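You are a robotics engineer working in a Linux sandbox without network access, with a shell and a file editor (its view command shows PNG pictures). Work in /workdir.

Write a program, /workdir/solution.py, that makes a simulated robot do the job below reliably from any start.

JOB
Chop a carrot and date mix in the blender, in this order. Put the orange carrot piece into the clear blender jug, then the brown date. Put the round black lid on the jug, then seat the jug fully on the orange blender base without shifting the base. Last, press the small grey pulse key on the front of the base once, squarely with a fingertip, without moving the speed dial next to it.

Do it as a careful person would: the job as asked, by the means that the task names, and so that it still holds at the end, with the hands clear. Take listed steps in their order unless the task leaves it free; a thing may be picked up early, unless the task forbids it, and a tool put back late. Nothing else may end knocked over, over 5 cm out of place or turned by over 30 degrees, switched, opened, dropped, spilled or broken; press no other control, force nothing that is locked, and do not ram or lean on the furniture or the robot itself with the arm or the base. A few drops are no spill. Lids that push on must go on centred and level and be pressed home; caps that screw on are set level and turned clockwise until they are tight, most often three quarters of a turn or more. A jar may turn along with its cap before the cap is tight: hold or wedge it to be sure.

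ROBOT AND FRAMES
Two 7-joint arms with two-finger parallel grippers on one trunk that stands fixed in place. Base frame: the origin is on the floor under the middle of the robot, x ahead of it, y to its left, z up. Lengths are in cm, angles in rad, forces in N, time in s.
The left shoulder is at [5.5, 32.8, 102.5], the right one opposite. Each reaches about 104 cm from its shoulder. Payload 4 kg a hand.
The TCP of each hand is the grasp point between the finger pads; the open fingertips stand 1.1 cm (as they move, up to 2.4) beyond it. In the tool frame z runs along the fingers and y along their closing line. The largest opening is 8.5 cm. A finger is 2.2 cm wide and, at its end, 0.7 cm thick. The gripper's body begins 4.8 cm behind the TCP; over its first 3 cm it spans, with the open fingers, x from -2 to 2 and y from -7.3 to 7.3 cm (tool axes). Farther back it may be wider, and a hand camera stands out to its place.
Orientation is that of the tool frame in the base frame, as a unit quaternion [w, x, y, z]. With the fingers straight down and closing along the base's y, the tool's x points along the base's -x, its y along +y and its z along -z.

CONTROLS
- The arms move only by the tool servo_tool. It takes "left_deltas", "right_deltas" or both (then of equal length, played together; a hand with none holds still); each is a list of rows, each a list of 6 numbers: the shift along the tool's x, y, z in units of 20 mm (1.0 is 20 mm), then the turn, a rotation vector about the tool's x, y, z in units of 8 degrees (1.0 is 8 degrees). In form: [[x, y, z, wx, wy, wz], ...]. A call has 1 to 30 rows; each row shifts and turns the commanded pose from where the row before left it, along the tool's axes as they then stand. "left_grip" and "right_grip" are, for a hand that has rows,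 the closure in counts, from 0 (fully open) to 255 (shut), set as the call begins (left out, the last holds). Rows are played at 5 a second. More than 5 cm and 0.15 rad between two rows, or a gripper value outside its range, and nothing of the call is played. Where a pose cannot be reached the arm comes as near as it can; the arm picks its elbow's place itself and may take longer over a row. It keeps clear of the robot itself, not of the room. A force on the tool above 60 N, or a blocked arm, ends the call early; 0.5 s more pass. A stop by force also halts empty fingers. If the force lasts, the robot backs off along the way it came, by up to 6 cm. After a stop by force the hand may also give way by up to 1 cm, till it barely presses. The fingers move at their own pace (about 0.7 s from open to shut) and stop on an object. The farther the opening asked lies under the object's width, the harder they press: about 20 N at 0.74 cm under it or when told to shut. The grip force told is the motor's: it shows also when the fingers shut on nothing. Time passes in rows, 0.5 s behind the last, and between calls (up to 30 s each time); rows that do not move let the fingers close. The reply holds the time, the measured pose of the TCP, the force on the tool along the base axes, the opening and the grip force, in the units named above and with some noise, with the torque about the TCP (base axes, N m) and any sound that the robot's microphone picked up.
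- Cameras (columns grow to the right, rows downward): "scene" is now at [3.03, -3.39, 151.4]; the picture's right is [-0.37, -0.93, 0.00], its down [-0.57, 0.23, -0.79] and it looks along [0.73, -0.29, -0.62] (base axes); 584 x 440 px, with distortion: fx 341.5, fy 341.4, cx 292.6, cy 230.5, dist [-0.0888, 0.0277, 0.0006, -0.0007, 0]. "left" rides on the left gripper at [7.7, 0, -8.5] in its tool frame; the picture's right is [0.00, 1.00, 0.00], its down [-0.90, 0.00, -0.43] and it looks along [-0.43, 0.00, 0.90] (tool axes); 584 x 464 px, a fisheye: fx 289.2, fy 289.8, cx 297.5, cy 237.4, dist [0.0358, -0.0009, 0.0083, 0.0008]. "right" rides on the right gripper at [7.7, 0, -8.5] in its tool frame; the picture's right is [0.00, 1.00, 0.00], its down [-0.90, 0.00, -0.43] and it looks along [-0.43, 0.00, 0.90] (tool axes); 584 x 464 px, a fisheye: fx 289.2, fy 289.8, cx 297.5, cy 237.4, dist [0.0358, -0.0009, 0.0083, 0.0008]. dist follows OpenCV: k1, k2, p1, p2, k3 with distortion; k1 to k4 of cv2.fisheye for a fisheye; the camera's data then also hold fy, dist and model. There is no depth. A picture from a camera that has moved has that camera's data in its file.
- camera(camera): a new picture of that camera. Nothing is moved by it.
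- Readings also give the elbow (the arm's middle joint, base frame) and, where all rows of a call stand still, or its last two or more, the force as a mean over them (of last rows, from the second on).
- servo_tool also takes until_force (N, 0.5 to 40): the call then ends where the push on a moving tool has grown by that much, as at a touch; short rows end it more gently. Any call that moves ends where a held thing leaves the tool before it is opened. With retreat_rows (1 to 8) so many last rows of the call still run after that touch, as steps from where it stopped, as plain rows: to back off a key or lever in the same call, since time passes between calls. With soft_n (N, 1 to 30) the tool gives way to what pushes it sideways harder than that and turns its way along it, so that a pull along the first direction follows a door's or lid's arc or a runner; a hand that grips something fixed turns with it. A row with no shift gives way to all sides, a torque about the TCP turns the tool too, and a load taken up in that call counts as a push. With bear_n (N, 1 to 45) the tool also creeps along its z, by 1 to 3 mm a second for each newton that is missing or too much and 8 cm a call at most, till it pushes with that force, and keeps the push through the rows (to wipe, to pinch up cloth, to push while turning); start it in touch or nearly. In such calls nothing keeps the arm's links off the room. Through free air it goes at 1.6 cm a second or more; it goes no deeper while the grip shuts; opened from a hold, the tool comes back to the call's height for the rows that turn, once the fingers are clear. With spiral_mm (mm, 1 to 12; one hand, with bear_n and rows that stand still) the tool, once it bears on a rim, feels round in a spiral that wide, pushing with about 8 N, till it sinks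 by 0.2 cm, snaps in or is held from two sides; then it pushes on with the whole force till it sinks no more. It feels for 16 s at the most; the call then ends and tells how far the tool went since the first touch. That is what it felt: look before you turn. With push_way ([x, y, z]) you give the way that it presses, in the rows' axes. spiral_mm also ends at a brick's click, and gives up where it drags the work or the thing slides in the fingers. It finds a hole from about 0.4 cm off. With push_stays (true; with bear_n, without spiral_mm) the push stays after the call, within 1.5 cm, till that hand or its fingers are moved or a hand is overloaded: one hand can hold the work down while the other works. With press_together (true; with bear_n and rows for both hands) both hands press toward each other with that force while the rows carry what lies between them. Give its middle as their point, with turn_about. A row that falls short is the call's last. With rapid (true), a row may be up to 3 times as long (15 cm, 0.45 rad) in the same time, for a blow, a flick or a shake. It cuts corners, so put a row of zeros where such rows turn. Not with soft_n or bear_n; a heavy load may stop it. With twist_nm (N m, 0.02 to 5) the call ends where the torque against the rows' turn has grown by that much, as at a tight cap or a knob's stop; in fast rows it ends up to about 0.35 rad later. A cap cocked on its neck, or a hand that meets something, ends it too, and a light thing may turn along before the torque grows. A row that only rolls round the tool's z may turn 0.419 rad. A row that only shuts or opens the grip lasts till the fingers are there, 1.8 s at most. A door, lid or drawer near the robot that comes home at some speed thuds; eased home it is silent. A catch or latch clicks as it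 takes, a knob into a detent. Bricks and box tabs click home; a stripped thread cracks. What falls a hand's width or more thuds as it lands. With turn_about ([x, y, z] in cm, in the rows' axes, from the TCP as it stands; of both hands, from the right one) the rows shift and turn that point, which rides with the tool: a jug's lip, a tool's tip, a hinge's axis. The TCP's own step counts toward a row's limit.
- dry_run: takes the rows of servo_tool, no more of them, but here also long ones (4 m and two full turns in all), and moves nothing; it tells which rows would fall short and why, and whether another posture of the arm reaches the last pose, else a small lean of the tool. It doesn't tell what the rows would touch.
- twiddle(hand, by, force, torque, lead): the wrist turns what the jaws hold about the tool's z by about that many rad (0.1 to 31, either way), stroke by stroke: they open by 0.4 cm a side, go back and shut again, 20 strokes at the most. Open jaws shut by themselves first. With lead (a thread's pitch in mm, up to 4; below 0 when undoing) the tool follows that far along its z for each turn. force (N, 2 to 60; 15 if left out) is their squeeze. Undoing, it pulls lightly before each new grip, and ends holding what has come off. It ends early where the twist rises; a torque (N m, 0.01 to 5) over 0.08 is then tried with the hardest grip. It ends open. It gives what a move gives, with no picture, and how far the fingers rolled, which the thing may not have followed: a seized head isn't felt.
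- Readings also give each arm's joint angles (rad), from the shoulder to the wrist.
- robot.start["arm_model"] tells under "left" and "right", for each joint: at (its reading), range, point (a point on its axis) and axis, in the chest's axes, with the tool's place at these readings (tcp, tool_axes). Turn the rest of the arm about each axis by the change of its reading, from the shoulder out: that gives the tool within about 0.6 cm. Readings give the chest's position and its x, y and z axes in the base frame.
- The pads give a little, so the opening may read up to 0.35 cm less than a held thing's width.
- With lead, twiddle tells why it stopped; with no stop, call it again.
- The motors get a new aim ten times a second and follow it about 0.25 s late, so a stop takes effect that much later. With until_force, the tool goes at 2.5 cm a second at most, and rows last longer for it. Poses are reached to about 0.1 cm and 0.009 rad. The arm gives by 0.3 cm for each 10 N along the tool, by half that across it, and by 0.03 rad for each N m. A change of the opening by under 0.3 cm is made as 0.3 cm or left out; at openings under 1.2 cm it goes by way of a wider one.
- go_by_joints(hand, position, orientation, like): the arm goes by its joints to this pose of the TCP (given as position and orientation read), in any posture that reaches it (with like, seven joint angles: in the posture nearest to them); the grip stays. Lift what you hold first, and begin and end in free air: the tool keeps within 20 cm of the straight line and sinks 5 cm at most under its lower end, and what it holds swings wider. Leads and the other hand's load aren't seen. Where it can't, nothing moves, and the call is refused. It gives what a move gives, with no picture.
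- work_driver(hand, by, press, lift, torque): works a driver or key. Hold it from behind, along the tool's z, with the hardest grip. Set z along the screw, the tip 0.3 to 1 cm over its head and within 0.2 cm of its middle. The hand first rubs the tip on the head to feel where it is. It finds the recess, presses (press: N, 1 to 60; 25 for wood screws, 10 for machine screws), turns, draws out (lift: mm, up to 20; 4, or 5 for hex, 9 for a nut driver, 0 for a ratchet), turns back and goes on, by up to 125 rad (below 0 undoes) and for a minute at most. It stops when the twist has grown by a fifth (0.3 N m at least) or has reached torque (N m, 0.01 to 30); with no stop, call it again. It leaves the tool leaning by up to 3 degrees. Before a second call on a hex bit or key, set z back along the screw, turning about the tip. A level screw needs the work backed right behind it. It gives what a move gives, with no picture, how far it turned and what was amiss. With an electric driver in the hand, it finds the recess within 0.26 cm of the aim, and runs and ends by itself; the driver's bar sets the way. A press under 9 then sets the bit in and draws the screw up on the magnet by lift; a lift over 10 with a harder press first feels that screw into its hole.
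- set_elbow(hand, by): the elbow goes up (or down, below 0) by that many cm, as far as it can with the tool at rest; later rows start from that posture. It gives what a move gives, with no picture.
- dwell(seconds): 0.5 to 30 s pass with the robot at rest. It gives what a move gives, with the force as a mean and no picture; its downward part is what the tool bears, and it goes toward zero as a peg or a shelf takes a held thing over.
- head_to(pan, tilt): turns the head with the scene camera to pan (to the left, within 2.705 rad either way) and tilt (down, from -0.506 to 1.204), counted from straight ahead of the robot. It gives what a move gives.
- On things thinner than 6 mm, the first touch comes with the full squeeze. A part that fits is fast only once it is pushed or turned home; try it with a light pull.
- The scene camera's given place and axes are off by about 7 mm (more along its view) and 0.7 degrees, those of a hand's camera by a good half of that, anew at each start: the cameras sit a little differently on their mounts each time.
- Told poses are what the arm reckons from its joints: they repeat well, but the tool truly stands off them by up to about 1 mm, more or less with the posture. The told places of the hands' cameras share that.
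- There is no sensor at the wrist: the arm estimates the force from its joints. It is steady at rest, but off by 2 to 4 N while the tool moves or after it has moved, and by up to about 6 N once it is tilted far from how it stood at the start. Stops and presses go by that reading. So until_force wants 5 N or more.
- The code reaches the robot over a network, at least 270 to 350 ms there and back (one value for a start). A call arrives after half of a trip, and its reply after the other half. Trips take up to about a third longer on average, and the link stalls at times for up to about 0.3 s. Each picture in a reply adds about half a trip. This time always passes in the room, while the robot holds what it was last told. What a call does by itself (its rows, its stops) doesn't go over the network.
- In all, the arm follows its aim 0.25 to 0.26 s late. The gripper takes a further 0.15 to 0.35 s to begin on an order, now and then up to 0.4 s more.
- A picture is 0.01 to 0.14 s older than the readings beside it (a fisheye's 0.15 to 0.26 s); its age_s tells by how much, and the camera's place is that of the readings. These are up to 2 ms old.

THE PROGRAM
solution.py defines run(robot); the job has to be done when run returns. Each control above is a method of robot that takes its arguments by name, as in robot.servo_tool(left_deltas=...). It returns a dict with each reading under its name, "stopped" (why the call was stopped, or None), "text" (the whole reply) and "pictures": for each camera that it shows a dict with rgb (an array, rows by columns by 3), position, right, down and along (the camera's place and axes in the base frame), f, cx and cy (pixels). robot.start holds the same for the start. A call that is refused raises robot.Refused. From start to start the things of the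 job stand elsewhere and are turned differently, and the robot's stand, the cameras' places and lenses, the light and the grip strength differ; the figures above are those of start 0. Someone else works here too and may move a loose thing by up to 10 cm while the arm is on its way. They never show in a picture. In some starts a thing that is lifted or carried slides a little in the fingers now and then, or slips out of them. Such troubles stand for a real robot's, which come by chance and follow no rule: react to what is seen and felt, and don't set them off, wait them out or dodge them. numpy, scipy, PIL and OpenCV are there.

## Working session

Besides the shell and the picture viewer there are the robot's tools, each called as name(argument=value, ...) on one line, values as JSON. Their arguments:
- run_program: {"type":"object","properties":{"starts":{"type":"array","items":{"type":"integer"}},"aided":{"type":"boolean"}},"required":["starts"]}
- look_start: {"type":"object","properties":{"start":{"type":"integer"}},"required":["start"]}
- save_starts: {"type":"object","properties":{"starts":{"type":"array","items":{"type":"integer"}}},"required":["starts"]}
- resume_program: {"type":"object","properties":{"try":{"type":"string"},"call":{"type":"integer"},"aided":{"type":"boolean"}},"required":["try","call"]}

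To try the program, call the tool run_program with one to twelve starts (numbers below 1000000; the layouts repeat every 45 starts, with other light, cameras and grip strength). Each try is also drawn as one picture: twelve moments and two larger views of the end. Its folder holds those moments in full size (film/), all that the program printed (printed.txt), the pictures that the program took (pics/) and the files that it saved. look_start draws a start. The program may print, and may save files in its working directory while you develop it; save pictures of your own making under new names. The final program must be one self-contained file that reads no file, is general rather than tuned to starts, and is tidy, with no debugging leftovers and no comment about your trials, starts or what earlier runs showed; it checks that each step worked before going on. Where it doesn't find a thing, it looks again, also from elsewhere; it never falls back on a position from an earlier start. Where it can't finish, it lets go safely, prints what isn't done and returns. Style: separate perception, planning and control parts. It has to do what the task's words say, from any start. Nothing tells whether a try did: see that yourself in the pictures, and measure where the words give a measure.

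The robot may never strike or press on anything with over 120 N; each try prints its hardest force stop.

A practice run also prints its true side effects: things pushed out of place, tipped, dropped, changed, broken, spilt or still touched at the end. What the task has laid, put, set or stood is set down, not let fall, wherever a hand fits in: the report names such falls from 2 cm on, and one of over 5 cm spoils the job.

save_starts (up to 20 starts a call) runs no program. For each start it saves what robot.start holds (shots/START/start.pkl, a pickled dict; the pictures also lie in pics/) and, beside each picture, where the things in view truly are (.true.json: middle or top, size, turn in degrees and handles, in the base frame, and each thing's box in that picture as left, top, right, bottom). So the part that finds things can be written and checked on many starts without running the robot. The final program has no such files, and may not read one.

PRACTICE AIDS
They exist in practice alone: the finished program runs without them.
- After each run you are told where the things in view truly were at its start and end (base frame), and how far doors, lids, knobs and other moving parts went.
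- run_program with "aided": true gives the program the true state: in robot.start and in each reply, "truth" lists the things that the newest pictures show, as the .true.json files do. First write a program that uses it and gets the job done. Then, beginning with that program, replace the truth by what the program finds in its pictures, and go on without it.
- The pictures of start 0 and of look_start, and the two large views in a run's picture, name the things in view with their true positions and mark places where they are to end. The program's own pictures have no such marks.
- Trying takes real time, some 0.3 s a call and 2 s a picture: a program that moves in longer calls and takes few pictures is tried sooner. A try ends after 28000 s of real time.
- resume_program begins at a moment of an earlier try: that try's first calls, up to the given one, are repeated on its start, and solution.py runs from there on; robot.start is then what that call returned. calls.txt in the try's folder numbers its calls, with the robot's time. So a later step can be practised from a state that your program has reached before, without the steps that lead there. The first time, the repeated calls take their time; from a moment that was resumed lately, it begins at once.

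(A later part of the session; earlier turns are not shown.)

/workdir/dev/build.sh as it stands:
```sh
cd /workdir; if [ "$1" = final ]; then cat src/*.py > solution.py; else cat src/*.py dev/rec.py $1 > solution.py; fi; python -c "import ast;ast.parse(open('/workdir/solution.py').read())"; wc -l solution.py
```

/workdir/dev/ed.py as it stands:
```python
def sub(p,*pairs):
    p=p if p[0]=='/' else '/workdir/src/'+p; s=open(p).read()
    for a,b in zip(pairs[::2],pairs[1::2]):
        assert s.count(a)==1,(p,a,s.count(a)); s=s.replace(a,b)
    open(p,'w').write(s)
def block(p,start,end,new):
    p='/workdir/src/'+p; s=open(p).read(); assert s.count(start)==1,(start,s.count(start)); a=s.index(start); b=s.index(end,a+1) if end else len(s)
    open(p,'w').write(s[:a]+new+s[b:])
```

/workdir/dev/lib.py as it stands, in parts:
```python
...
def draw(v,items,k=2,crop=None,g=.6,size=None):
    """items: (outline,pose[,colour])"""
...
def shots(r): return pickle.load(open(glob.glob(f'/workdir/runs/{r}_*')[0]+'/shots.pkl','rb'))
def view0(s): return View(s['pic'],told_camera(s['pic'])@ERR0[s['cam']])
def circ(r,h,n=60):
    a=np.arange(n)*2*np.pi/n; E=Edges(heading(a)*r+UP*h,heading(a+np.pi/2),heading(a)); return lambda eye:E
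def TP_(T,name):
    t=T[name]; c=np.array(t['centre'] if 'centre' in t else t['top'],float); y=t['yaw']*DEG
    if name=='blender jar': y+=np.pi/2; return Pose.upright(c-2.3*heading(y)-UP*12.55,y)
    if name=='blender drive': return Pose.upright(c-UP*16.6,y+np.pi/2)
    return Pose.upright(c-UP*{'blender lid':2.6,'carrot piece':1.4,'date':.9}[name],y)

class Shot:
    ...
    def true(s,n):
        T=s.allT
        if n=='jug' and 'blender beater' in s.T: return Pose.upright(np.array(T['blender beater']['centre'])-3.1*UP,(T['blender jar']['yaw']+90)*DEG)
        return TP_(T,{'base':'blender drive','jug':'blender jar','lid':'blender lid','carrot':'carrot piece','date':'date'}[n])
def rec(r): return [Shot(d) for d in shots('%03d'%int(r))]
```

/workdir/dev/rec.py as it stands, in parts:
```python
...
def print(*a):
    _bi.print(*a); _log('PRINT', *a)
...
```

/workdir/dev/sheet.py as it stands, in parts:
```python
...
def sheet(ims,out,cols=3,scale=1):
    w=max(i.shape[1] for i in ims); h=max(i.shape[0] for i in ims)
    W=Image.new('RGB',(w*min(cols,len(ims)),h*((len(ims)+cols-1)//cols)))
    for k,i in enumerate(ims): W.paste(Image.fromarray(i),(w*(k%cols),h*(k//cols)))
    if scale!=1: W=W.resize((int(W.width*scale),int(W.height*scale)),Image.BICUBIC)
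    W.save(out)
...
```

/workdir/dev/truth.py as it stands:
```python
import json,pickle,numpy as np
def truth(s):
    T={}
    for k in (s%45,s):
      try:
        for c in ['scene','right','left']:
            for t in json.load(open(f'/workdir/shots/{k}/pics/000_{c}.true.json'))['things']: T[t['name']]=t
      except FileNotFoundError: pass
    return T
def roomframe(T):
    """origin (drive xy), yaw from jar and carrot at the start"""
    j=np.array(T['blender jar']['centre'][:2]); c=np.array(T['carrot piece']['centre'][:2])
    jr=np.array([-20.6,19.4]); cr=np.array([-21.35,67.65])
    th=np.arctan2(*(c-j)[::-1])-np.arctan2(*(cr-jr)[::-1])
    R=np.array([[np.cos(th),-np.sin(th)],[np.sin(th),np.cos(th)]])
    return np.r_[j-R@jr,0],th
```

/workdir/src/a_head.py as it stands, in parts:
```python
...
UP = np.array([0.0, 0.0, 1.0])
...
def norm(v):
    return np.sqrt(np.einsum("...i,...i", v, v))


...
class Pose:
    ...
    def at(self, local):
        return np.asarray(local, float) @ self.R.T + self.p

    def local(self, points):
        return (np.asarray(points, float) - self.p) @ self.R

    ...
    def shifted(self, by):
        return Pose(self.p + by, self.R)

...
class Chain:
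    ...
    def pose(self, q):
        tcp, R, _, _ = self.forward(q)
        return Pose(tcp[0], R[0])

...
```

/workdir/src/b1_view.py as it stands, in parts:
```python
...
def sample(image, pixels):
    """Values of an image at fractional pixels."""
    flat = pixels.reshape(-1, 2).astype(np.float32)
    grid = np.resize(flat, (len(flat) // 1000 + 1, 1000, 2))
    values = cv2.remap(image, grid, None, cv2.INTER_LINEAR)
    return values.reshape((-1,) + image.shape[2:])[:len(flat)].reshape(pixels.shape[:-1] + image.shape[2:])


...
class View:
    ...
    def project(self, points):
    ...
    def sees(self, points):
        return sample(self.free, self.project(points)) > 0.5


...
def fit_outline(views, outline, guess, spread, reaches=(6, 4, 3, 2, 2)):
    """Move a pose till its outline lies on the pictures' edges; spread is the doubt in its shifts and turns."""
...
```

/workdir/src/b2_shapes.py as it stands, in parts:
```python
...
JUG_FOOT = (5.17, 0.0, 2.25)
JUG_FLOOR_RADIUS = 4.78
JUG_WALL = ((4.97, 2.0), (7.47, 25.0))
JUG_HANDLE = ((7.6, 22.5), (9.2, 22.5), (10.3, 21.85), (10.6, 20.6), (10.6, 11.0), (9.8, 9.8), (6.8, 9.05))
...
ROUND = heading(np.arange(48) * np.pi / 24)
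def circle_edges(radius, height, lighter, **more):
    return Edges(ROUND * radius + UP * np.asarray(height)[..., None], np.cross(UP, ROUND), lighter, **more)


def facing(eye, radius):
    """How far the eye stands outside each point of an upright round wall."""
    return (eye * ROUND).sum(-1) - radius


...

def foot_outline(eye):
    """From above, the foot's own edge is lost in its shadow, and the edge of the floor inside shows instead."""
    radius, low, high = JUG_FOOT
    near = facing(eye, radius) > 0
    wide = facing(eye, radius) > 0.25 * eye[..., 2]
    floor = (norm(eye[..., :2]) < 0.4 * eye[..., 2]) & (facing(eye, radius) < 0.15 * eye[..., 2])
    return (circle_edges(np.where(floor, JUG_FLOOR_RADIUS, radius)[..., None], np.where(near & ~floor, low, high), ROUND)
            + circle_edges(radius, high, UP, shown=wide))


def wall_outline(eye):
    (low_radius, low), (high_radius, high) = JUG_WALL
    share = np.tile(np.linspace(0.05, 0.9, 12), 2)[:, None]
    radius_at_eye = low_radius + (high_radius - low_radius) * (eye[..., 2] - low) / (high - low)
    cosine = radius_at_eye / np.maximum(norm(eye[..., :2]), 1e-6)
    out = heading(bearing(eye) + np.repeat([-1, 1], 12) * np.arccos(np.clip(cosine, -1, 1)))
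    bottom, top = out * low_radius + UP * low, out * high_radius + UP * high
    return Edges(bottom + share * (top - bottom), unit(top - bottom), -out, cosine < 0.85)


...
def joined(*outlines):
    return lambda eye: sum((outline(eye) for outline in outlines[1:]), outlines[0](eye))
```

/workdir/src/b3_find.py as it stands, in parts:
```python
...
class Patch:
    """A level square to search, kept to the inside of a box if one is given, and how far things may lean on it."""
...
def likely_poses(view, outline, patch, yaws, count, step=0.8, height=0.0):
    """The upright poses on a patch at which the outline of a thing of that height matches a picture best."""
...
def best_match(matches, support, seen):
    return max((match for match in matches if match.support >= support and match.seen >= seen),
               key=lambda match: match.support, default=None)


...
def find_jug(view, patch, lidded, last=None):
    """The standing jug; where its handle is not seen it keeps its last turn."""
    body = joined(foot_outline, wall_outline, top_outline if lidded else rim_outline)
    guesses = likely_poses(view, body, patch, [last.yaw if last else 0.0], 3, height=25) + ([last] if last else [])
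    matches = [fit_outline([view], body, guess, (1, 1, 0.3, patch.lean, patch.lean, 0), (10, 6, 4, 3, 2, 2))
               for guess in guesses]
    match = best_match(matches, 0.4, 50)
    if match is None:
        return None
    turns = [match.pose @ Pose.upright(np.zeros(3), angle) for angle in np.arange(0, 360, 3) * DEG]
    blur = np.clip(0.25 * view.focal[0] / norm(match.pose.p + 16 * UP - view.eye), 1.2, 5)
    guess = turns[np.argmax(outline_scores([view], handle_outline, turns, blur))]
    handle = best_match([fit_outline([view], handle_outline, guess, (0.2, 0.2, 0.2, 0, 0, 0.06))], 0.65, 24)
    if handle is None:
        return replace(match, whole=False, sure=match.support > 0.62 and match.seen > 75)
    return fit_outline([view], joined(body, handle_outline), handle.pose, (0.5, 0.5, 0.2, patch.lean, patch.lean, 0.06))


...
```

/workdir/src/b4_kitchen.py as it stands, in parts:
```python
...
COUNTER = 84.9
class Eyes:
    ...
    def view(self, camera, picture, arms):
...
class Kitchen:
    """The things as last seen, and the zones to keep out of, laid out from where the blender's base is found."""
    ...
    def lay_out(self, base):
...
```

```bash
cd /workdir/dev && cat > t7.py <<'E'
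from lib import *
S=rec(17)
ims=[]
for i in (6,8):
    s=S[i]; v=s.view; J=s.true('jug')
    ims.append(draw(v,[(circ(7.47,25,30),J)],k=1.3,g=.5))
sheet(ims,2,'/tmp/a.png') if 0 else cv2.imwrite('/tmp/a.png',np.hstack(ims)[...,::-1])
print(len(S),[(i,s.cam) for i,s in enumerate(S)])
E
OMP_NUM_THREADS=1 python t7.py; cat sheet.py
```

```text
38 [(0, 'scene'), (1, 'right'), (2, 'left'), (3, 'scene'), (4, 'right'), (5, 'right'), (6, 'right'), (7, 'scene'), (8, 'right'), (9, 'left'), (10, 'right'), (11, 'left'), (12, 'right'), (13, 'left'), (14, 'right'), (15, 'left'), (16, 'scene'), (17, 'right'), (18, 'left'), (19, 'right'), (20, 'left'), (21, 'right'), (22, 'left'), (23, 'right'), (24, 'left'), (25, 'right'), (26, 'right'), (27, 'right'), (28, 'scene'), (29, 'right'), (30, 'left'), (31, 'right'), (32, 'left'), (33, 'right'), (34, 'left'), (35, 'scene'), (36, 'right'), (37, 'left')]
import sys,pickle,numpy as np
from PIL import Image, ImageDraw
def sheet(ims,out,cols=3,scale=1):
    w=max(i.shape[1] for i in ims); h=max(i.shape[0] for i in ims)
    W=Image.new('RGB',(w*min(cols,len(ims)),h*((len(ims)+cols-1)//cols)))
    for k,i in enumerate(ims): W.paste(Image.fromarray(i),(w*(k%cols),h*(k//cols)))
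    if scale!=1: W=W.resize((int(W.width*scale),int(W.height*scale)),Image.BICUBIC)
    W.save(out)
def gam(a,g=0.7): return (255*(a/255.)**g).astype(np.uint8)
if __name__=='__main__':
    S=pickle.load(open(sys.argv[1]+'/shots.pkl','rb'))
    idx=[int(x) for x in sys.argv[2].split(',')]
    sheet([gam(S[i]['pic']['rgb']) for i in idx],'/workdir/pics/s.png',int(sys.argv[3]) if len(sys.argv)>3 else 3,float(sys.argv[4]) if len(sys.argv)>4 else 1)
```

View /tmp/a.png

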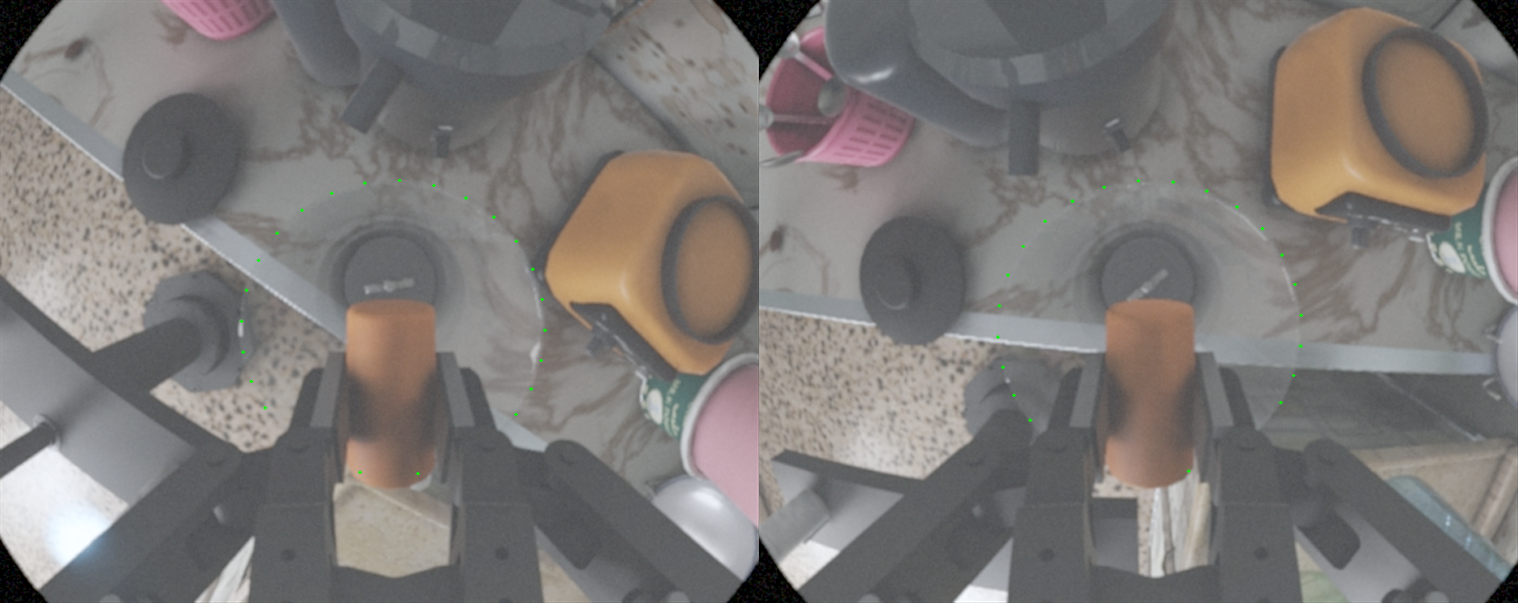

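```bash
cd /workdir/dev && python - <<'E'
from ed import *
sub('b2_shapes.py','JUG_FLOOR_RADIUS = 4.78\n','')
block('b2_shapes.py','def foot_outline','def wall_outline','''def foot_outline(eye):
    """The jug's foot is darker than the counter, but lighter than the shadow that shows around it from above."""
    radius, low, high = JUG_FOOT
    steep = norm(eye[..., :2]) < 0.4 * eye[..., 2]
    return (circle_edges(radius, np.where(facing(eye, radius) > 0, low, high), np.where(steep[..., None], -ROUND, ROUND))
            + circle_edges(radius, high, UP, shown=facing(eye, radius) > 0.25 * eye[..., 2]))


''')
E
cat > t7.py <<'E'
from lib import *
S=rec(17)
items=[(f'17/{i}',s.view,s.true('jug')) for i,s in enumerate(S[:16]) if s.cam!='scene']
for r in ('005','006','007','008','009'):
    try: X=shots(r)
    except Exception as e: print(r,e); continue
    for i,s in enumerate(X):
        T=s.get('truth') or s.get('T')
        if isinstance(T,list): T={t['name']:t for t in T}
        if s['cam']!='scene' and T and 'blender jar' in T: items.append((f'{r}/{i}',view0(s),TP_(T,'blender jar')))
for n,v,J in items:
    e=J.local(v.eye)
    if not v.sees(J.p): continue
    prof=[np.median(sample(v.channels,v.project(J.at(ROUND*r+2.2*UP)))[v.sees(J.at(ROUND*r+2.2*UP)),0]) for r in (3,4,4.5,4.8,5.1,5.4,5.7,6,6.5,7,8,9,10)]
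    out=[]
    for o in (foot_outline,rim_outline):
        m=fit_outline([v],o,J,(.3,.3,.1,0,0,0),(3,2,2)); out.append('%.2f/%d %s'%(m.support,m.seen,(m.pose.p-J.p)[:2]))
    print(n,'slant %.2f d %d'%(norm(e[:2])/e[2],norm(e)),np.round(prof).astype(int),*out)
E
OMP_NUM_THREADS=1 python t7.py 2>&1 | grep -v Warn
```

```text
008 [Errno 2] No such file or directory: '/workdir/runs/008_start0/shots.pkl'
17/1 slant 0.91 d 48 [64 63 61 61 56 49 47 51 59 64 81 87 87] 0.76/49 [-0.21 -0.01] 0.00/0 [0. 0.]
17/4 slant 0.77 d 46 [64 61 61 63 57 54 55 56 65 69 76 82 81] 0.62/64 [-0.08  0.09] 0.66/28 [-0.1   0.04]
17/6 slant 0.11 d 42 [44 44 44 43 38 39 41 45 51 56 67 68 68] 0.42/38 [ 0.12 -0.25] 0.55/36 [-0.03  0.12]
17/8 slant 0.11 d 42 [45 44 45 43 37 40 43 49 53 61 68 73 74] 0.47/38 [-0.11 -0.29] 0.54/34 [-0.15  0.04]
17/9 slant 0.38 d 43 [67 69 68 67 63 66 68 70 73 81 89 88 86] 0.15/48 [-0.01  0.23] 0.69/32 [ 0.09 -0.16]
17/10 slant 0.12 d 42 [44 45 44 43 38 40 43 48 52 61 68 70 72] 0.48/37 [-0.08 -0.29] 0.49/36 [-0.06  0.09]
17/11 slant 0.57 d 38 [69 68 68 67 62 64 68 70 76 84 92 93 88] 0.83/60 [ 0.03 -0.05] 0.00/0 [0. 0.]
17/12 slant 0.12 d 42 [48 48 48 46 41 42 46 52 57 65 73 77 78] 0.45/38 [-0.07 -0.28] 0.54/36 [-0.1   0.07]
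17/13 slant 1.11 d 54 [64 63 62 53 54 64 70 71 74 81 77 77 78] 0.85/66 [ 0.07 -0.18] 0.00/0 [0. 0.]
17/14 slant 0.12 d 42 [39 40 39 39 33 35 40 44 47 54 60 64 66] 0.42/38 [-0.04 -0.29] 0.55/36 [-0.04  0.09]
005/0 slant 0.54 d 58 [62 60 60 59 54 54 55 58 64 68 78 80 79] 0.81/61 [-0.06  0.09] 0.79/29 [0.01 0.09]
005/1 slant 0.65 d 59 [67 65 65 64 58 59 61 62 70 73 83 85 82] 0.84/63 [-0.1   0.11] 0.81/28 [-0.05  0.02]
005/2 slant 0.54 d 57 [64 62 61 61 57 57 59 61 68 71 82 84 75] 0.83/61 [-0.03  0.16] 0.71/28 [0.01 0.03]
005/4 slant 0.35 d 60 [69 65 65 61 50 55 61 65 69 76 82 82 81] 0.21/52 [-0.04 -0.31] 0.97/30 [0.01 0.12]
005/6 slant 0.79 d 47 [70 65 63 59 56 58 60 60 64 74 82 87 85] 0.79/64 [0.06 0.04] 1.00/28 [0.09 0.  ]
005/7 slant 0.79 d 47 [73 68 66 62 58 61 63 64 68 77 87 92 90] 0.75/64 [0.04 0.05] 1.00/28 [0.1  0.02]
005/8 slant 0.80 d 47 [67 63 61 58 53 57 57 59 62 71 80 85 83] 0.77/64 [0.06 0.06] 0.98/28 [0.13 0.  ]
005/9 slant 0.73 d 50 [65 62 61 56 51 53 56 58 62 71 77 80 80] 0.79/63 [ 0.08 -0.03] 0.93/28 [ 0.08 -0.01]
005/10 slant 0.51 d 56 [33 33 34 36 33 32 42 51 55 59 65 64 66] 0.31/60 [0.15 0.15] 0.79/28 [0.13 0.18]
005/11 slant 0.42 d 54 [32 33 33 34 34 33 38 49 54 56 65 75 75] 0.31/57 [0.2  0.01] 0.36/30 [0.04 0.04]
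005/13 slant 0.63 d 47 [55 55 57 52 48 56 59 61 57 60 71 71 71] 0.61/62 [0.12 0.08] 1.00/14 [0.07 0.16]
005/14 slant 0.67 d 45 [59 60 59 56 50 60 67 67 68 66 76 75 75] 0.74/62 [0.13 0.02] 1.00/11 [0.08 0.09]
006/0 slant 1.74 d 85 [53 55 56 54 50 48 50 52 56 61 63 62 64] 0.92/69 [-0.09 -0.02] 0.57/25 [-0.09 -0.04]
006/4 slant 0.15 d 41 [43 44 44 42 41 39 43 44 55 61 62 67 67] 0.43/48 [-0.06  0.08] 0.62/48 [-0.03  0.11]
006/5 slant 0.20 d 31 [43 44 44 43 37 41 44 44 50 55 60 63 68] 0.38/48 [-0.2   0.06] 0.49/35 [0.06 0.04]
006/7 slant 0.15 d 41 [42 43 43 41 40 38 43 44 54 59 61 66 66] 0.43/48 [-0.04  0.11] 0.57/48 [-0.05  0.13]
006/8 slant 0.78 d 37 [35 33 34 34 35 33 33 35 41 37 51 52 58] 0.43/63 [0.06 0.11] 0.00/0 [0. 0.]
006/9 slant 1.74 d 85 [56 58 59 57 55 51 54 54 58 63 67 66 68] 0.92/69 [-0.15 -0.05] 0.01/25 [0.01 0.  ]
006/10 slant 1.19 d 30 [57 56 53 52 45 35 32 33 33 41 58 61 65] 0.61/55 [ 0.08 -0.03] 0.00/0 [0. 0.]
006/11 slant 0.98 d 32 [58 58 58 53 50 45 42 41 48 54 63 67 70] 0.72/64 [ 0.07 -0.03] 0.00/0 [0. 0.]
006/12 slant 1.74 d 85 [60 63 63 61 57 53 56 58 59 59 63 70 70] 0.79/69 [-0.1  -0.05] 0.30/25 [0.   0.05]
006/13 slant 0.05 d 44 [46 46 46 45 37 41 43 46 52 57 70 75 75] 0.32/48 [-0.06 -0.17] 0.51/48 [-0.03  0.09]
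006/15 slant 1.74 d 85 [50 53 53 53 50 46 47 51 54 55 58 57 63] 0.91/68 [-0.23 -0.08] 0.52/26 [-0.11 -0.06]
006/16 slant 0.61 d 45 [57 57 56 54 55 60 62 69 68 75 82 82 79] 0.89/61 [ 0.04 -0.01] 0.00/1 [0. 0.]
006/18 slant 0.61 d 46 [52 50 50 49 44 34 38 39 42 48 57 58 57] 0.55/62 [ 0.07 -0.  ] 0.00/2 [0. 0.]
006/19 slant 1.74 d 85 [49 52 53 51 48 44 46 49 53 54 57 57 61] 0.95/68 [-0.22 -0.06] 0.51/26 [-0.06 -0.04]
007/0 slant 1.74 d 85 [53 56 56 54 50 48 50 52 57 61 63 63 64] 0.85/69 [-0.11 -0.03] 0.57/25 [-0.05 -0.02]
007/1 slant 2.13 d 60 [35 35 35 35 35 35 35 34 35 34 35 35 36] 0.11/69 [0.14 0.12] 0.00/0 [0. 0.]
007/3 slant 2.13 d 60 [36 32 32 32 32 35 35 36 35 35 35 35 35] 0.03/69 [-0.17  0.01] 0.00/0 [0. 0.]
007/4 slant 0.15 d 41 [43 44 43 43 41 38 45 44 56 61 62 67 68] 0.42/48 [-0.08  0.07] 0.60/48 [-0.04  0.13]
007/5 slant 0.20 d 32 [43 43 43 45 39 42 47 44 52 59 64 64 67] 0.38/48 [-0.21  0.12] 0.48/39 [0.02 0.03]
007/7 slant 0.15 d 41 [42 42 42 41 39 39 43 46 59 62 67 69 69] 0.40/48 [-0.1  0.1] 0.53/48 [-0.07  0.13]
007/8 slant 0.78 d 37 [33 33 34 34 35 33 33 34 40 37 50 51 59] 0.42/63 [0.07 0.13] 0.00/0 [0. 0.]
007/9 slant 1.74 d 85 [68 60 59 57 54 51 52 54 58 64 66 64 66] 0.91/69 [-0.16 -0.05] 0.01/25 [-0.01 -0.  ]
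007/10 slant 1.33 d 28 [60 49 46 47 36 31 31 31 31 30 50 53 56] 0.30/43 [0.08 0.02] 0.00/0 [0. 0.]
007/11 slant 0.52 d 50 [41 39 38 38 39 39 38 32 30 30 33 30 33] 0.32/60 [0.06 0.09] 0.58/19 [-0.06 -0.04]
007/12 slant 1.74 d 85 [61 55 55 52 50 48 49 51 54 59 60 60 62] 0.91/69 [-0.2  -0.03] 0.43/25 [0.05 0.02]
007/13 slant 0.06 d 44 [33 33 33 33 33 33 32 32 32 32 32 33 33] 0.12/48 [0.24 0.1 ] 0.04/48 [ 0.16 -0.  ]
007/15 slant 1.74 d 85 [70 63 62 60 56 53 55 56 62 64 69 68 69] 0.92/69 [-0.2  -0.08] 0.05/25 [ 0.01 -0.01]
007/16 slant 0.04 d 41 [33 32 33 33 33 32 32 32 31 32 33 33 33] 0.15/48 [0.3  0.01] 0.01/48 [-0.03 -0.03]
007/18 slant 0.06 d 44 [37 38 37 37 37 37 37 38 38 38 38 38 38] 0.04/48 [-0.13 -0.  ] 0.04/48 [-0.05 -0.03]
007/19 slant 1.74 d 85 [70 65 63 60 56 54 55 57 62 67 70 69 70] 0.90/69 [-0.21 -0.07] 0.05/25 [ 0.01 -0.01]
009/0 slant 1.99 d 47 [62 58 56 53 52 53 55 55 59 62 64 65 62] 0.79/68 [-0.01 -0.01] 0.17/27 [-0.05 -0.07]
```

```bash
cd /workdir/dev && cat > t7.py <<'E'
from lib import *
S=rec(17)
items=[(f'17/{i}',s.view,s.true('jug'),s.kitchen) for i,s in enumerate(S) if s.frame]
for r in ('005','006','007'):
    X=shots(r)
    for i,s in enumerate(X):
        T=s.get('truth') or s.get('T')
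        if isinstance(T,list): T={t['name']:t for t in T}
        K=Kitchen(); K.lay_out(TP_(truth(0),'blender drive'))
        if s['cam']!='scene' and T and 'blender jar' in T and not (r=='007' and i>10): items.append((f'{r}/{i}',view0(s),TP_(T,'blender jar'),K))
def ratio(v,P):
    sh=[]
    for radii in ((2,3.3,4.5),(8,9.5)):
        pts=P.at(np.vstack([ROUND*r+2*UP for r in radii])); sh.append(sample(v.channels,v.project(pts))[v.sees(pts),0])
    return np.percentile(sh[0],70)/np.median(sh[1]) if min(map(len,sh))>20 else 9
body=joined(foot_outline,wall_outline,rim_outline)
TT=[];FF=[]
for n,v,J,K in items:
    patch=K.patch('jug',True)
    for g in likely_poses(v,body,patch,[0.],5,height=25):
        m=fit_outline([v],body,g,(1,1,.3,0,0,0),(10,6,4,3,2,2)); e=m.pose.local(v.eye)
        d=norm(m.pose.p-J.p)
        if m.seen>=50: (TT if d<(1 if v.fisheye else 4) else FF).append((round(m.support,2),m.seen,round(ratio(v,m.pose),2),round(norm(e[:2])/e[2],2),round(d,1),n))
print('true'); [print(*x) for x in sorted(set(TT))[:28]]
print('false',len(FF)); [print(*x) for x in sorted(set(FF))[::-1][:25]]
E
OMP_NUM_THREADS=1 python t7.py 2>&1 | grep -v Warn
```

```text
true
0.34 90 0.88 1.23 0.9 17/20
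0.37 106 0.85 1.48 1.0 17/32
0.38 108 0.81 0.4 0.9 17/9
0.38 111 0.82 1.1 1.8 17/7
0.38 111 0.83 1.1 1.7 17/28
0.39 111 0.84 1.09 1.7 17/16
0.39 111 0.84 1.1 1.7 17/35
0.44 87 0.93 0.61 0.3 006/18
0.46 106 0.89 0.35 0.2 005/4
0.49 96 0.68 0.15 0.2 007/4
0.49 96 0.69 0.15 0.2 007/7
0.5 96 0.65 0.15 0.2 006/4
0.5 112 0.77 0.51 0.2 005/10
0.51 96 0.66 0.16 0.2 006/7
0.55 118 0.89 1.74 0.1 006/12
0.55 118 1.05 1.74 0.2 007/9
0.55 118 1.05 1.74 0.3 007/9
0.56 104 0.87 1.48 0.6 17/32
0.56 118 0.89 1.74 0.2 006/12
0.57 118 0.87 1.74 0.2 006/9
0.57 118 0.87 1.74 0.3 006/9
0.6 58 0.99 1.19 0.2 006/10
0.62 110 0.81 1.1 3.0 17/35
0.63 111 0.8 1.1 2.9 17/16
0.63 118 0.8 0.89 0.1 17/30
0.64 73 0.91 0.98 0.1 006/11
0.64 110 0.81 1.1 2.9 17/7
0.64 111 0.8 1.1 3.0 17/28
false 245
0.46 90 1.03 2.49 35.4 17/37
0.43 99 1.22 1.27 39.3 005/10
0.42 116 1.49 1.39 39.4 005/6
0.42 81 1.21 1.61 39.5 005/13
0.41 77 1.36 1.72 39.2 005/14
0.41 72 1.12 2.95 2.0 17/24
0.41 56 0.63 2.31 21.3 17/34
0.4 83 0.68 3.17 25.8 17/22
0.4 55 1.05 1.24 39.2 006/5
0.39 83 1.17 1.15 39.5 005/11
0.38 118 1.5 1.4 39.8 005/8
0.38 116 1.48 1.39 39.6 005/7
0.38 111 1.05 1.47 38.4 17/7
0.38 100 1.43 1.46 43.5 17/37
0.38 82 1.28 1.64 81.3 005/0
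0.38 59 1.23 1.62 82.9 005/0
0.37 117 1.51 1.38 39.5 005/9
0.37 87 1.09 0.88 39.4 006/13
0.37 87 0.71 3.85 25.9 17/24
0.37 83 0.67 3.14 24.4 17/22
0.36 117 1.6 0.88 40.7 005/2
0.36 89 1.72 1.9 42.2 17/24
0.36 76 1.43 0.37 13.0 17/36
0.35 105 1.56 0.88 42.3 17/34
0.35 87 1.59 1.26 42.0 17/22
```

```bash
cd /workdir/dev && python - <<'E'
from ed import *
block('b2_shapes.py','def foot_outline','def wall_outline','''def foot_outline(eye):
    """The jug's foot is darker than the counter, but not than the shadow that shows around it from above."""
    radius, low, high = JUG_FOOT
    aslant = norm(eye[..., :2]) > 0.45 * eye[..., 2]
    return (circle_edges(radius, np.where(facing(eye, radius) > 0, low, high), aslant[..., None] * ROUND)
            + circle_edges(radius, high, UP, shown=facing(eye, radius) > 0.25 * eye[..., 2]))


''')
E
sed -i 's/sorted(set(TT))\[:28\]/sorted(set(TT)) if x[3]<.55/; s/\[::-1\]\[:25\]/[::-1] if x[3]<.6 and x[0]>.25/' t7.py; OMP_NUM_THREADS=1 python t7.py 2>&1 | grep -v Warn
```

```text
true
0.26 96 0.65 0.03 0.8 006/13
0.28 75 0.76 0.1 0.8 17/36
0.47 74 0.7 0.12 0.1 17/12
0.5 112 0.77 0.51 0.2 005/10
0.62 96 0.68 0.15 0.2 007/4
0.63 106 0.82 0.39 0.1 17/9
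0.65 96 0.69 0.15 0.2 007/7
0.66 96 0.66 0.16 0.2 006/7
0.69 96 0.65 0.15 0.2 006/4
0.71 113 0.83 0.54 0.2 005/2
0.76 113 0.81 0.54 0.2 005/0
0.81 106 0.9 0.35 0.2 005/4
false 238
0.34 103 1.71 0.31 11.4 005/2
0.34 81 1.83 0.42 41.0 17/13
0.33 77 0.72 0.08 1.4 17/27
0.33 64 1.6 0.43 15.2 17/21
0.32 96 0.64 0.16 2.5 007/7
0.32 88 1.51 0.44 13.7 17/30
0.32 79 0.67 0.09 1.8 17/14
0.32 77 0.66 0.09 1.8 17/10
0.32 74 1.43 0.39 13.6 17/33
0.31 76 0.67 0.09 1.8 17/21
0.3 106 1.41 0.29 13.0 17/8
0.3 106 1.37 0.38 12.3 17/18
0.3 103 1.53 0.28 32.3 006/16
0.3 103 1.3 0.31 4.6 005/4
0.3 96 1.11 0.18 21.9 005/13
0.3 80 1.72 0.44 23.3 006/7
0.3 78 0.71 0.08 1.4 17/29
0.3 78 0.67 0.09 1.8 17/19
0.3 77 1.42 0.4 13.9 17/27
0.3 77 0.66 0.08 1.7 17/12
0.29 110 1.17 0.43 5.0 17/9
0.29 104 0.83 0.36 1.4 17/9
0.29 96 0.68 0.12 1.9 007/4
0.29 96 0.66 0.13 1.6 007/4
0.29 77 0.66 0.09 1.3 17/8
0.29 75 0.66 0.09 1.0 17/6
0.29 74 0.84 0.12 2.5 17/29
0.29 62 1.27 0.39 12.9 17/31
0.28 110 1.34 0.44 10.3 17/18
0.28 106 2.17 0.28 11.9 006/13
0.28 81 0.71 0.08 1.5 17/33
0.28 78 0.81 0.11 2.6 17/33
0.27 106 1.38 0.29 13.0 17/25
0.27 104 0.97 0.37 2.0 17/9
0.27 96 1.55 0.28 27.4 006/16
0.27 84 0.73 0.09 2.6 17/36
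0.27 83 0.64 0.08 2.2 17/14
0.27 80 0.69 0.09 2.6 17/6
0.27 77 1.41 0.4 13.9 17/6
0.26 105 1.37 0.33 13.8 17/8
0.26 97 1.75 0.28 13.8 006/16
0.26 90 1.53 0.34 30.6 006/16
0.26 84 1.37 0.21 10.9 005/11
0.26 79 1.39 0.41 14.4 17/31
0.26 78 0.68 0.09 1.7 17/25
0.26 73 1.45 0.39 13.7 17/36
0.26 59 1.3 0.39 12.8 17/6
```

```bash
cd /workdir/dev && python - <<'E'
from ed import *
sub('/workdir/dev/t7.py',"        m=fit_outline([v],body,g,(1,1,.3,0,0,0),(10,6,4,3,2,2))","        g,=likely_poses(v,body,Patch(g.p,2.5),[0.],1,.25,25) or [g]\n        m=fit_outline([v],body,g,(1,1,.3,0,0,0),(6,4,3,2,2))")
E
sed -i 's/x\[0\]>.25/x[0]>.32/' t7.py; time OMP_NUM_THREADS=1 python t7.py 2>&1 | grep -v Warn
```

```text
true
0.25 73 0.63 0.1 0.6 17/14
0.25 75 0.74 0.1 0.8 17/36
0.3 74 0.65 0.1 0.8 17/12
0.3 74 0.65 0.1 0.9 17/25
0.31 74 0.65 0.1 0.8 17/12
0.32 75 0.65 0.1 0.9 17/17
0.33 75 0.64 0.1 0.8 17/8
0.33 75 0.73 0.1 0.7 17/33
0.33 75 0.77 0.1 0.8 17/36
0.34 74 0.64 0.1 0.8 17/10
0.35 73 0.64 0.11 0.6 17/25
0.35 74 0.65 0.1 0.8 17/14
0.35 75 0.64 0.1 0.7 17/8
0.36 75 0.64 0.1 0.7 17/19
0.37 74 0.65 0.1 0.8 17/10
0.37 74 0.67 0.1 0.8 17/6
0.37 75 0.64 0.1 0.7 17/19
0.37 76 0.83 0.12 0.2 17/33
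0.38 76 0.85 0.12 0.2 17/29
0.39 96 0.67 0.05 0.1 006/13
0.4 74 0.64 0.1 0.7 17/12
0.4 77 0.86 0.12 0.2 17/27
0.41 73 0.64 0.11 0.7 17/23
0.42 76 0.85 0.11 0.1 17/31
0.42 86 0.77 0.2 0.3 007/5
0.43 74 0.85 0.12 0.5 17/29
0.43 76 0.86 0.12 0.3 17/31
0.45 75 0.71 0.12 0.2 17/17
0.46 74 0.74 0.12 0.1 17/23
0.46 86 0.75 0.19 0.1 007/5
0.48 83 0.7 0.2 0.1 006/5
0.5 74 0.67 0.12 0.2 17/21
0.5 112 0.77 0.51 0.2 005/10
0.62 96 0.68 0.15 0.2 007/4
0.63 106 0.82 0.39 0.1 17/9
0.65 96 0.69 0.15 0.2 007/7
0.66 96 0.66 0.16 0.2 006/7
0.69 96 0.65 0.15 0.2 006/4
0.71 113 0.83 0.54 0.2 005/2
0.76 113 0.81 0.54 0.2 005/0
0.8 106 0.9 0.35 0.2 005/4
false 189
0.37 75 1.47 0.37 12.9 17/33
0.36 103 1.69 0.31 11.4 005/2
0.35 102 0.92 0.33 1.5 005/4
0.35 50 1.21 0.43 61.9 007/1
0.33 106 1.36 0.37 12.6 17/18
0.33 96 1.61 0.13 21.9 005/13
0.33 81 1.82 0.42 40.8 17/13
real	0m44.467s
user	0m41.485s
sys	0m3.608s
```

```bash
cd /workdir/dev && cat > t8.py <<'E'
exec(open('t7.py').read().split('body=joined')[0])
items=[x for x in items if (lambda e:norm(e[:2])/e[2]<.56)(x[2].local(x[1].eye))]
for n,v,J,K in items:
    e=J.local(v.eye); out=[]
    for r in (4.8,4.9,5.0,5.1):
        m=fit_outline([v],lambda eye:circle_edges(r,2.25,-ROUND),J,(.3,.3,0,0,0,0),(3,2,2)); out.append('%.2f %.2f'%(m.support,norm(m.pose.p-J.p)))
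    for r in (7.2,7.3,7.4,7.5):
        m=fit_outline([v],lambda eye:circle_edges(r,25,-ROUND,shown=facing(eye,r)<0),J,(.3,.3,0,0,0,0),(3,2,2)); out.append('%.2f %.2f'%(m.support,norm(m.pose.p-J.p)))
    print(n,'%.2f'%(norm(e[:2])/e[2]),' | '.join(out))
E
OMP_NUM_THREADS=1 python t8.py 2>&1 | grep -v Warn
```

```text
17/6 0.11 0.69 0.27 | 0.65 0.17 | 0.51 0.11 | 0.49 0.21 | 0.24 0.23 | 0.38 0.19 | 0.38 0.14 | 0.46 0.13
17/8 0.11 0.72 0.18 | 0.70 0.10 | 0.52 0.15 | 0.46 0.24 | 0.31 0.17 | 0.44 0.07 | 0.53 0.09 | 0.40 0.12
17/9 0.38 0.44 0.28 | 0.57 0.15 | 0.57 0.04 | 0.42 0.14 | 0.56 0.47 | 0.61 0.38 | 0.74 0.28 | 0.67 0.17
17/10 0.12 0.71 0.21 | 0.78 0.12 | 0.52 0.10 | 0.51 0.22 | 0.38 0.17 | 0.37 0.12 | 0.37 0.06 | 0.39 0.10
17/12 0.12 0.81 0.20 | 0.70 0.12 | 0.54 0.13 | 0.44 0.22 | 0.34 0.15 | 0.41 0.07 | 0.49 0.07 | 0.39 0.07
17/14 0.12 0.70 0.21 | 0.64 0.11 | 0.49 0.13 | 0.44 0.23 | 0.41 0.15 | 0.38 0.03 | 0.46 0.12 | 0.42 0.20
17/17 0.12 0.68 0.21 | 0.70 0.11 | 0.55 0.12 | 0.43 0.23 | 0.32 0.19 | 0.37 0.11 | 0.40 0.10 | 0.47 0.10
17/19 0.12 0.72 0.23 | 0.77 0.13 | 0.53 0.15 | 0.44 0.21 | 0.34 0.21 | 0.39 0.11 | 0.32 0.09 | 0.37 0.09
17/21 0.12 0.82 0.19 | 0.70 0.08 | 0.59 0.12 | 0.53 0.22 | 0.36 0.16 | 0.37 0.05 | 0.48 0.06 | 0.54 0.14
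17/23 0.12 0.74 0.23 | 0.75 0.14 | 0.58 0.08 | 0.47 0.15 | 0.35 0.14 | 0.31 0.05 | 0.35 0.10 | 0.42 0.10
17/25 0.12 0.77 0.22 | 0.70 0.13 | 0.57 0.09 | 0.47 0.20 | 0.28 0.10 | 0.31 0.13 | 0.45 0.12 | 0.38 0.12
17/27 0.12 0.71 0.22 | 0.66 0.12 | 0.55 0.11 | 0.47 0.22 | 0.34 0.27 | 0.41 0.12 | 0.41 0.05 | 0.48 0.09
17/29 0.12 0.68 0.16 | 0.55 0.09 | 0.54 0.12 | 0.52 0.22 | 0.36 0.28 | 0.36 0.14 | 0.42 0.09 | 0.45 0.10
17/31 0.11 0.70 0.19 | 0.65 0.10 | 0.52 0.15 | 0.42 0.25 | 0.05 0.04 | 0.30 0.16 | 0.33 0.03 | 0.43 0.06
17/33 0.12 0.73 0.23 | 0.64 0.12 | 0.59 0.14 | 0.49 0.24 | 0.36 0.21 | 0.30 0.09 | 0.44 0.07 | 0.35 0.05
17/36 0.12 0.69 0.21 | 0.62 0.12 | 0.58 0.15 | 0.42 0.28 | 0.16 0.20 | 0.30 0.13 | 0.50 0.10 | 0.44 0.03
005/0 0.54 0.59 0.41 | 0.62 0.32 | 0.56 0.17 | 0.46 0.10 | 0.71 0.32 | 0.71 0.22 | 0.79 0.12 | 0.79 0.08
005/2 0.54 0.53 0.51 | 0.57 0.38 | 0.55 0.26 | 0.45 0.11 | 0.54 0.27 | 0.66 0.16 | 0.71 0.05 | 0.68 0.12
005/4 0.35 0.67 0.18 | 0.69 0.14 | 0.53 0.04 | 0.35 0.09 | 0.51 0.18 | 0.66 0.25 | 0.85 0.12 | 0.96 0.12
005/10 0.51 0.25 0.16 | 0.22 0.06 | 0.18 0.08 | 0.24 0.18 | 0.63 0.56 | 0.62 0.45 | 0.70 0.33 | 0.80 0.25
005/11 0.42 0.06 0.03 | 0.06 0.11 | 0.07 0.20 | 0.07 0.17 | 0.51 0.34 | 0.38 0.24 | 0.42 0.13 | 0.33 0.03
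006/4 0.15 0.52 0.17 | 0.97 0.26 | 0.82 0.26 | 0.45 0.10 | 0.31 0.21 | 0.34 0.12 | 0.40 0.03 | 0.58 0.13
006/5 0.20 0.26 0.07 | 0.62 0.13 | 0.50 0.10 | 0.42 0.05 | 0.21 0.06 | 0.26 0.08 | 0.26 0.08 | 0.44 0.03
006/7 0.15 0.52 0.19 | 0.95 0.28 | 0.82 0.33 | 0.43 0.13 | 0.33 0.21 | 0.39 0.09 | 0.48 0.03 | 0.54 0.11
006/13 0.05 0.47 0.19 | 0.52 0.10 | 0.48 0.13 | 0.30 0.11 | 0.28 0.20 | 0.29 0.16 | 0.40 0.18 | 0.50 0.10
007/4 0.15 0.55 0.37 | 0.74 0.25 | 0.66 0.15 | 0.44 0.09 | 0.26 0.17 | 0.32 0.06 | 0.57 0.11 | 0.37 0.09
007/5 0.20 0.44 0.27 | 0.69 0.15 | 0.52 0.08 | 0.43 0.12 | 0.15 0.03 | 0.21 0.06 | 0.41 0.06 | 0.45 0.05
007/7 0.15 0.50 0.15 | 0.90 0.24 | 0.55 0.16 | 0.45 0.11 | 0.31 0.14 | 0.37 0.05 | 0.53 0.10 | 0.31 0.08
```

```bash
cd /workdir/dev && python - <<'E'
from ed import *
block('b2_shapes.py','def foot_outline','def wall_outline','''def overhead(eye):
    return norm(eye[..., :2]) < 0.4 * eye[..., 2]


def foot_outline(eye):
    """The jug's foot is darker than the counter, but lighter than the shadow that rings it when seen from overhead."""
    radius, low, high = JUG_FOOT
    return (circle_edges(radius, np.where(facing(eye, radius) > 0, low, high), ROUND, shown=~overhead(eye))
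            + circle_edges(radius, high, UP, shown=facing(eye, radius) > 0.3 * eye[..., 2])
            + circle_edges(JUG_FLOOR_RADIUS, high, -ROUND, shown=overhead(eye)))


def shadow_outline(eye):
    return circle_edges(JUG_SHADOW_RADIUS, JUG_FOOT[2], ROUND, shown=overhead(eye))


''')
sub('b2_shapes.py','JUG_WALL =','JUG_FLOOR_RADIUS, JUG_SHADOW_RADIUS = 4.9, 6.5\nJUG_WALL =')
sub('/workdir/dev/t7.py',"likely_poses(v,body,patch,[0.],5,height=25)","likely_poses(v,joined(body,shadow_outline),patch,[0.],4,height=25)")
E
time OMP_NUM_THREADS=1 python t7.py 2>&1 | grep -v Warn
```

```text
true
0.47 83 0.68 0.2 0.2 006/5
0.48 110 0.77 0.51 0.2 005/10
0.51 74 0.69 0.11 0.2 17/6
0.51 96 0.68 0.15 0.2 007/4
0.51 103 0.81 0.38 0.3 17/9
0.52 74 0.77 0.12 0.2 17/14
0.52 87 0.72 0.19 0.1 007/5
0.52 96 0.67 0.05 0.1 006/13
0.55 75 0.67 0.11 0.3 17/19
0.55 76 0.82 0.11 0.2 17/33
0.55 76 0.83 0.11 0.1 17/36
0.58 75 0.7 0.12 0.1 17/17
0.58 75 0.72 0.12 0.1 17/23
0.58 75 0.77 0.12 0.1 17/25
0.58 76 0.84 0.12 0.1 17/29
0.59 75 0.86 0.12 0.0 17/27
0.61 74 0.73 0.11 0.1 17/8
0.61 75 0.67 0.11 0.1 17/12
0.61 96 0.66 0.15 0.2 007/7
0.62 76 0.85 0.11 0.0 17/31
0.63 74 0.68 0.12 0.1 17/21
0.63 75 0.67 0.12 0.1 17/10
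0.63 96 0.66 0.15 0.3 006/4
0.65 96 0.65 0.15 0.3 006/7
0.71 111 0.83 0.54 0.2 005/2
0.74 102 0.9 0.35 0.1 005/4
0.74 111 0.81 0.54 0.2 005/0
false 162
real	0m58.884s
user	0m50.843s
sys	0m8.980s
```

```bash
cd /workdir/dev && python - <<'E'
from ed import *
block('b3_find.py','    guesses = likely_poses(view, body, patch','    match = best_match(matches, 0.4, 50)','''    yaws = [last.yaw if last else 0.0]
    guesses = [guess for rough in likely_poses(view, joined(body, shadow_outline), patch, yaws, 3, height=25)
               for guess in likely_poses(view, body, Patch(rough.p, 2.25), yaws, 1, 0.25, 25)] + ([last] if last else [])
    matches = [fit_outline([view], body, guess, (1, 1, 0.3, patch.lean, patch.lean, 0), (8, 5, 3, 2, 2))
               for guess in guesses]
''')
sub('b3_find.py','''        return replace(match, whole=False, sure=match.support > 0.62 and match.seen > 75)''','''        sure = overhead(view.eye - match.pose.p) or (match.support > 0.62 and match.seen > 75)
        return replace(match, whole=False, sure=sure)''')
E
cat > t8.py <<'E'
exec(open('t7.py').read().split('body=joined')[0])
import time
for n,v,J,K in items:
    t=time.time(); L=J.shifted(np.array([2,3,0])); m=find_jug(v,Patch(np.r_[L.p[:2],COUNTER],14),False,L)
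    if v.sees(J.p) and (m is None or norm(m.pose.p-J.p)>.4 or not m.sure): print(n,m and (round(m.support,2),m.seen,m.whole,m.sure,m.pose.p-J.p),'%.2f'%(time.time()-t))
E
OMP_NUM_THREADS=1 python t8.py 2>&1 | grep -v Warn; sh build.sh
```

```text
17/7 (np.float64(0.78), np.int64(159), True, True, array([ 0.45, -2.73,  0.32])) 0.30
17/13 (np.float64(0.81), np.int64(74), False, np.False_, array([ 0.07, -0.26, -0.08])) 0.28
17/16 (np.float64(0.76), np.int64(160), True, True, array([ 0.42, -2.71,  0.35])) 0.30
17/20 (np.float64(0.71), np.int64(133), True, True, array([0.1 , 0.29, 0.33])) 0.29
17/22 (np.float64(0.75), np.int64(133), True, True, array([ 0.03, -0.71, -0.08])) 0.30
17/24 (np.float64(0.79), np.int64(59), False, np.False_, array([ 0.14, -1.  , -0.04])) 0.29
17/28 (np.float64(0.77), np.int64(160), True, True, array([ 0.45, -2.83,  0.33])) 0.32
17/32 (np.float64(0.62), np.int64(137), True, True, array([ 0.14, -0.44, -0.28])) 0.32
17/34 None 0.24
17/35 (np.float64(0.76), np.int64(159), True, True, array([ 0.46, -2.82,  0.31])) 0.31
005/10 (np.float64(0.47), np.int64(110), False, np.False_, array([0.15, 0.15, 0.04])) 0.29
005/11 None 0.23
006/8 None 0.23
006/9 (np.float64(0.69), np.int64(165), True, True, array([-0.06, -0.34, -0.21])) 0.29
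006/10 (np.float64(0.55), np.int64(57), False, np.False_, array([ 0.08, -0.08, -0.1 ])) 0.27
006/11 (np.float64(0.66), np.int64(72), False, np.False_, array([ 0.07, -0.06, -0.06])) 0.28
006/18 (np.float64(0.44), np.int64(86), False, np.False_, array([ 0.07,  0.14, -0.22])) 0.28
007/1 None 0.22
007/3 None 0.22
007/8 None 0.23
007/10 None 0.21
1899 solution.py
```

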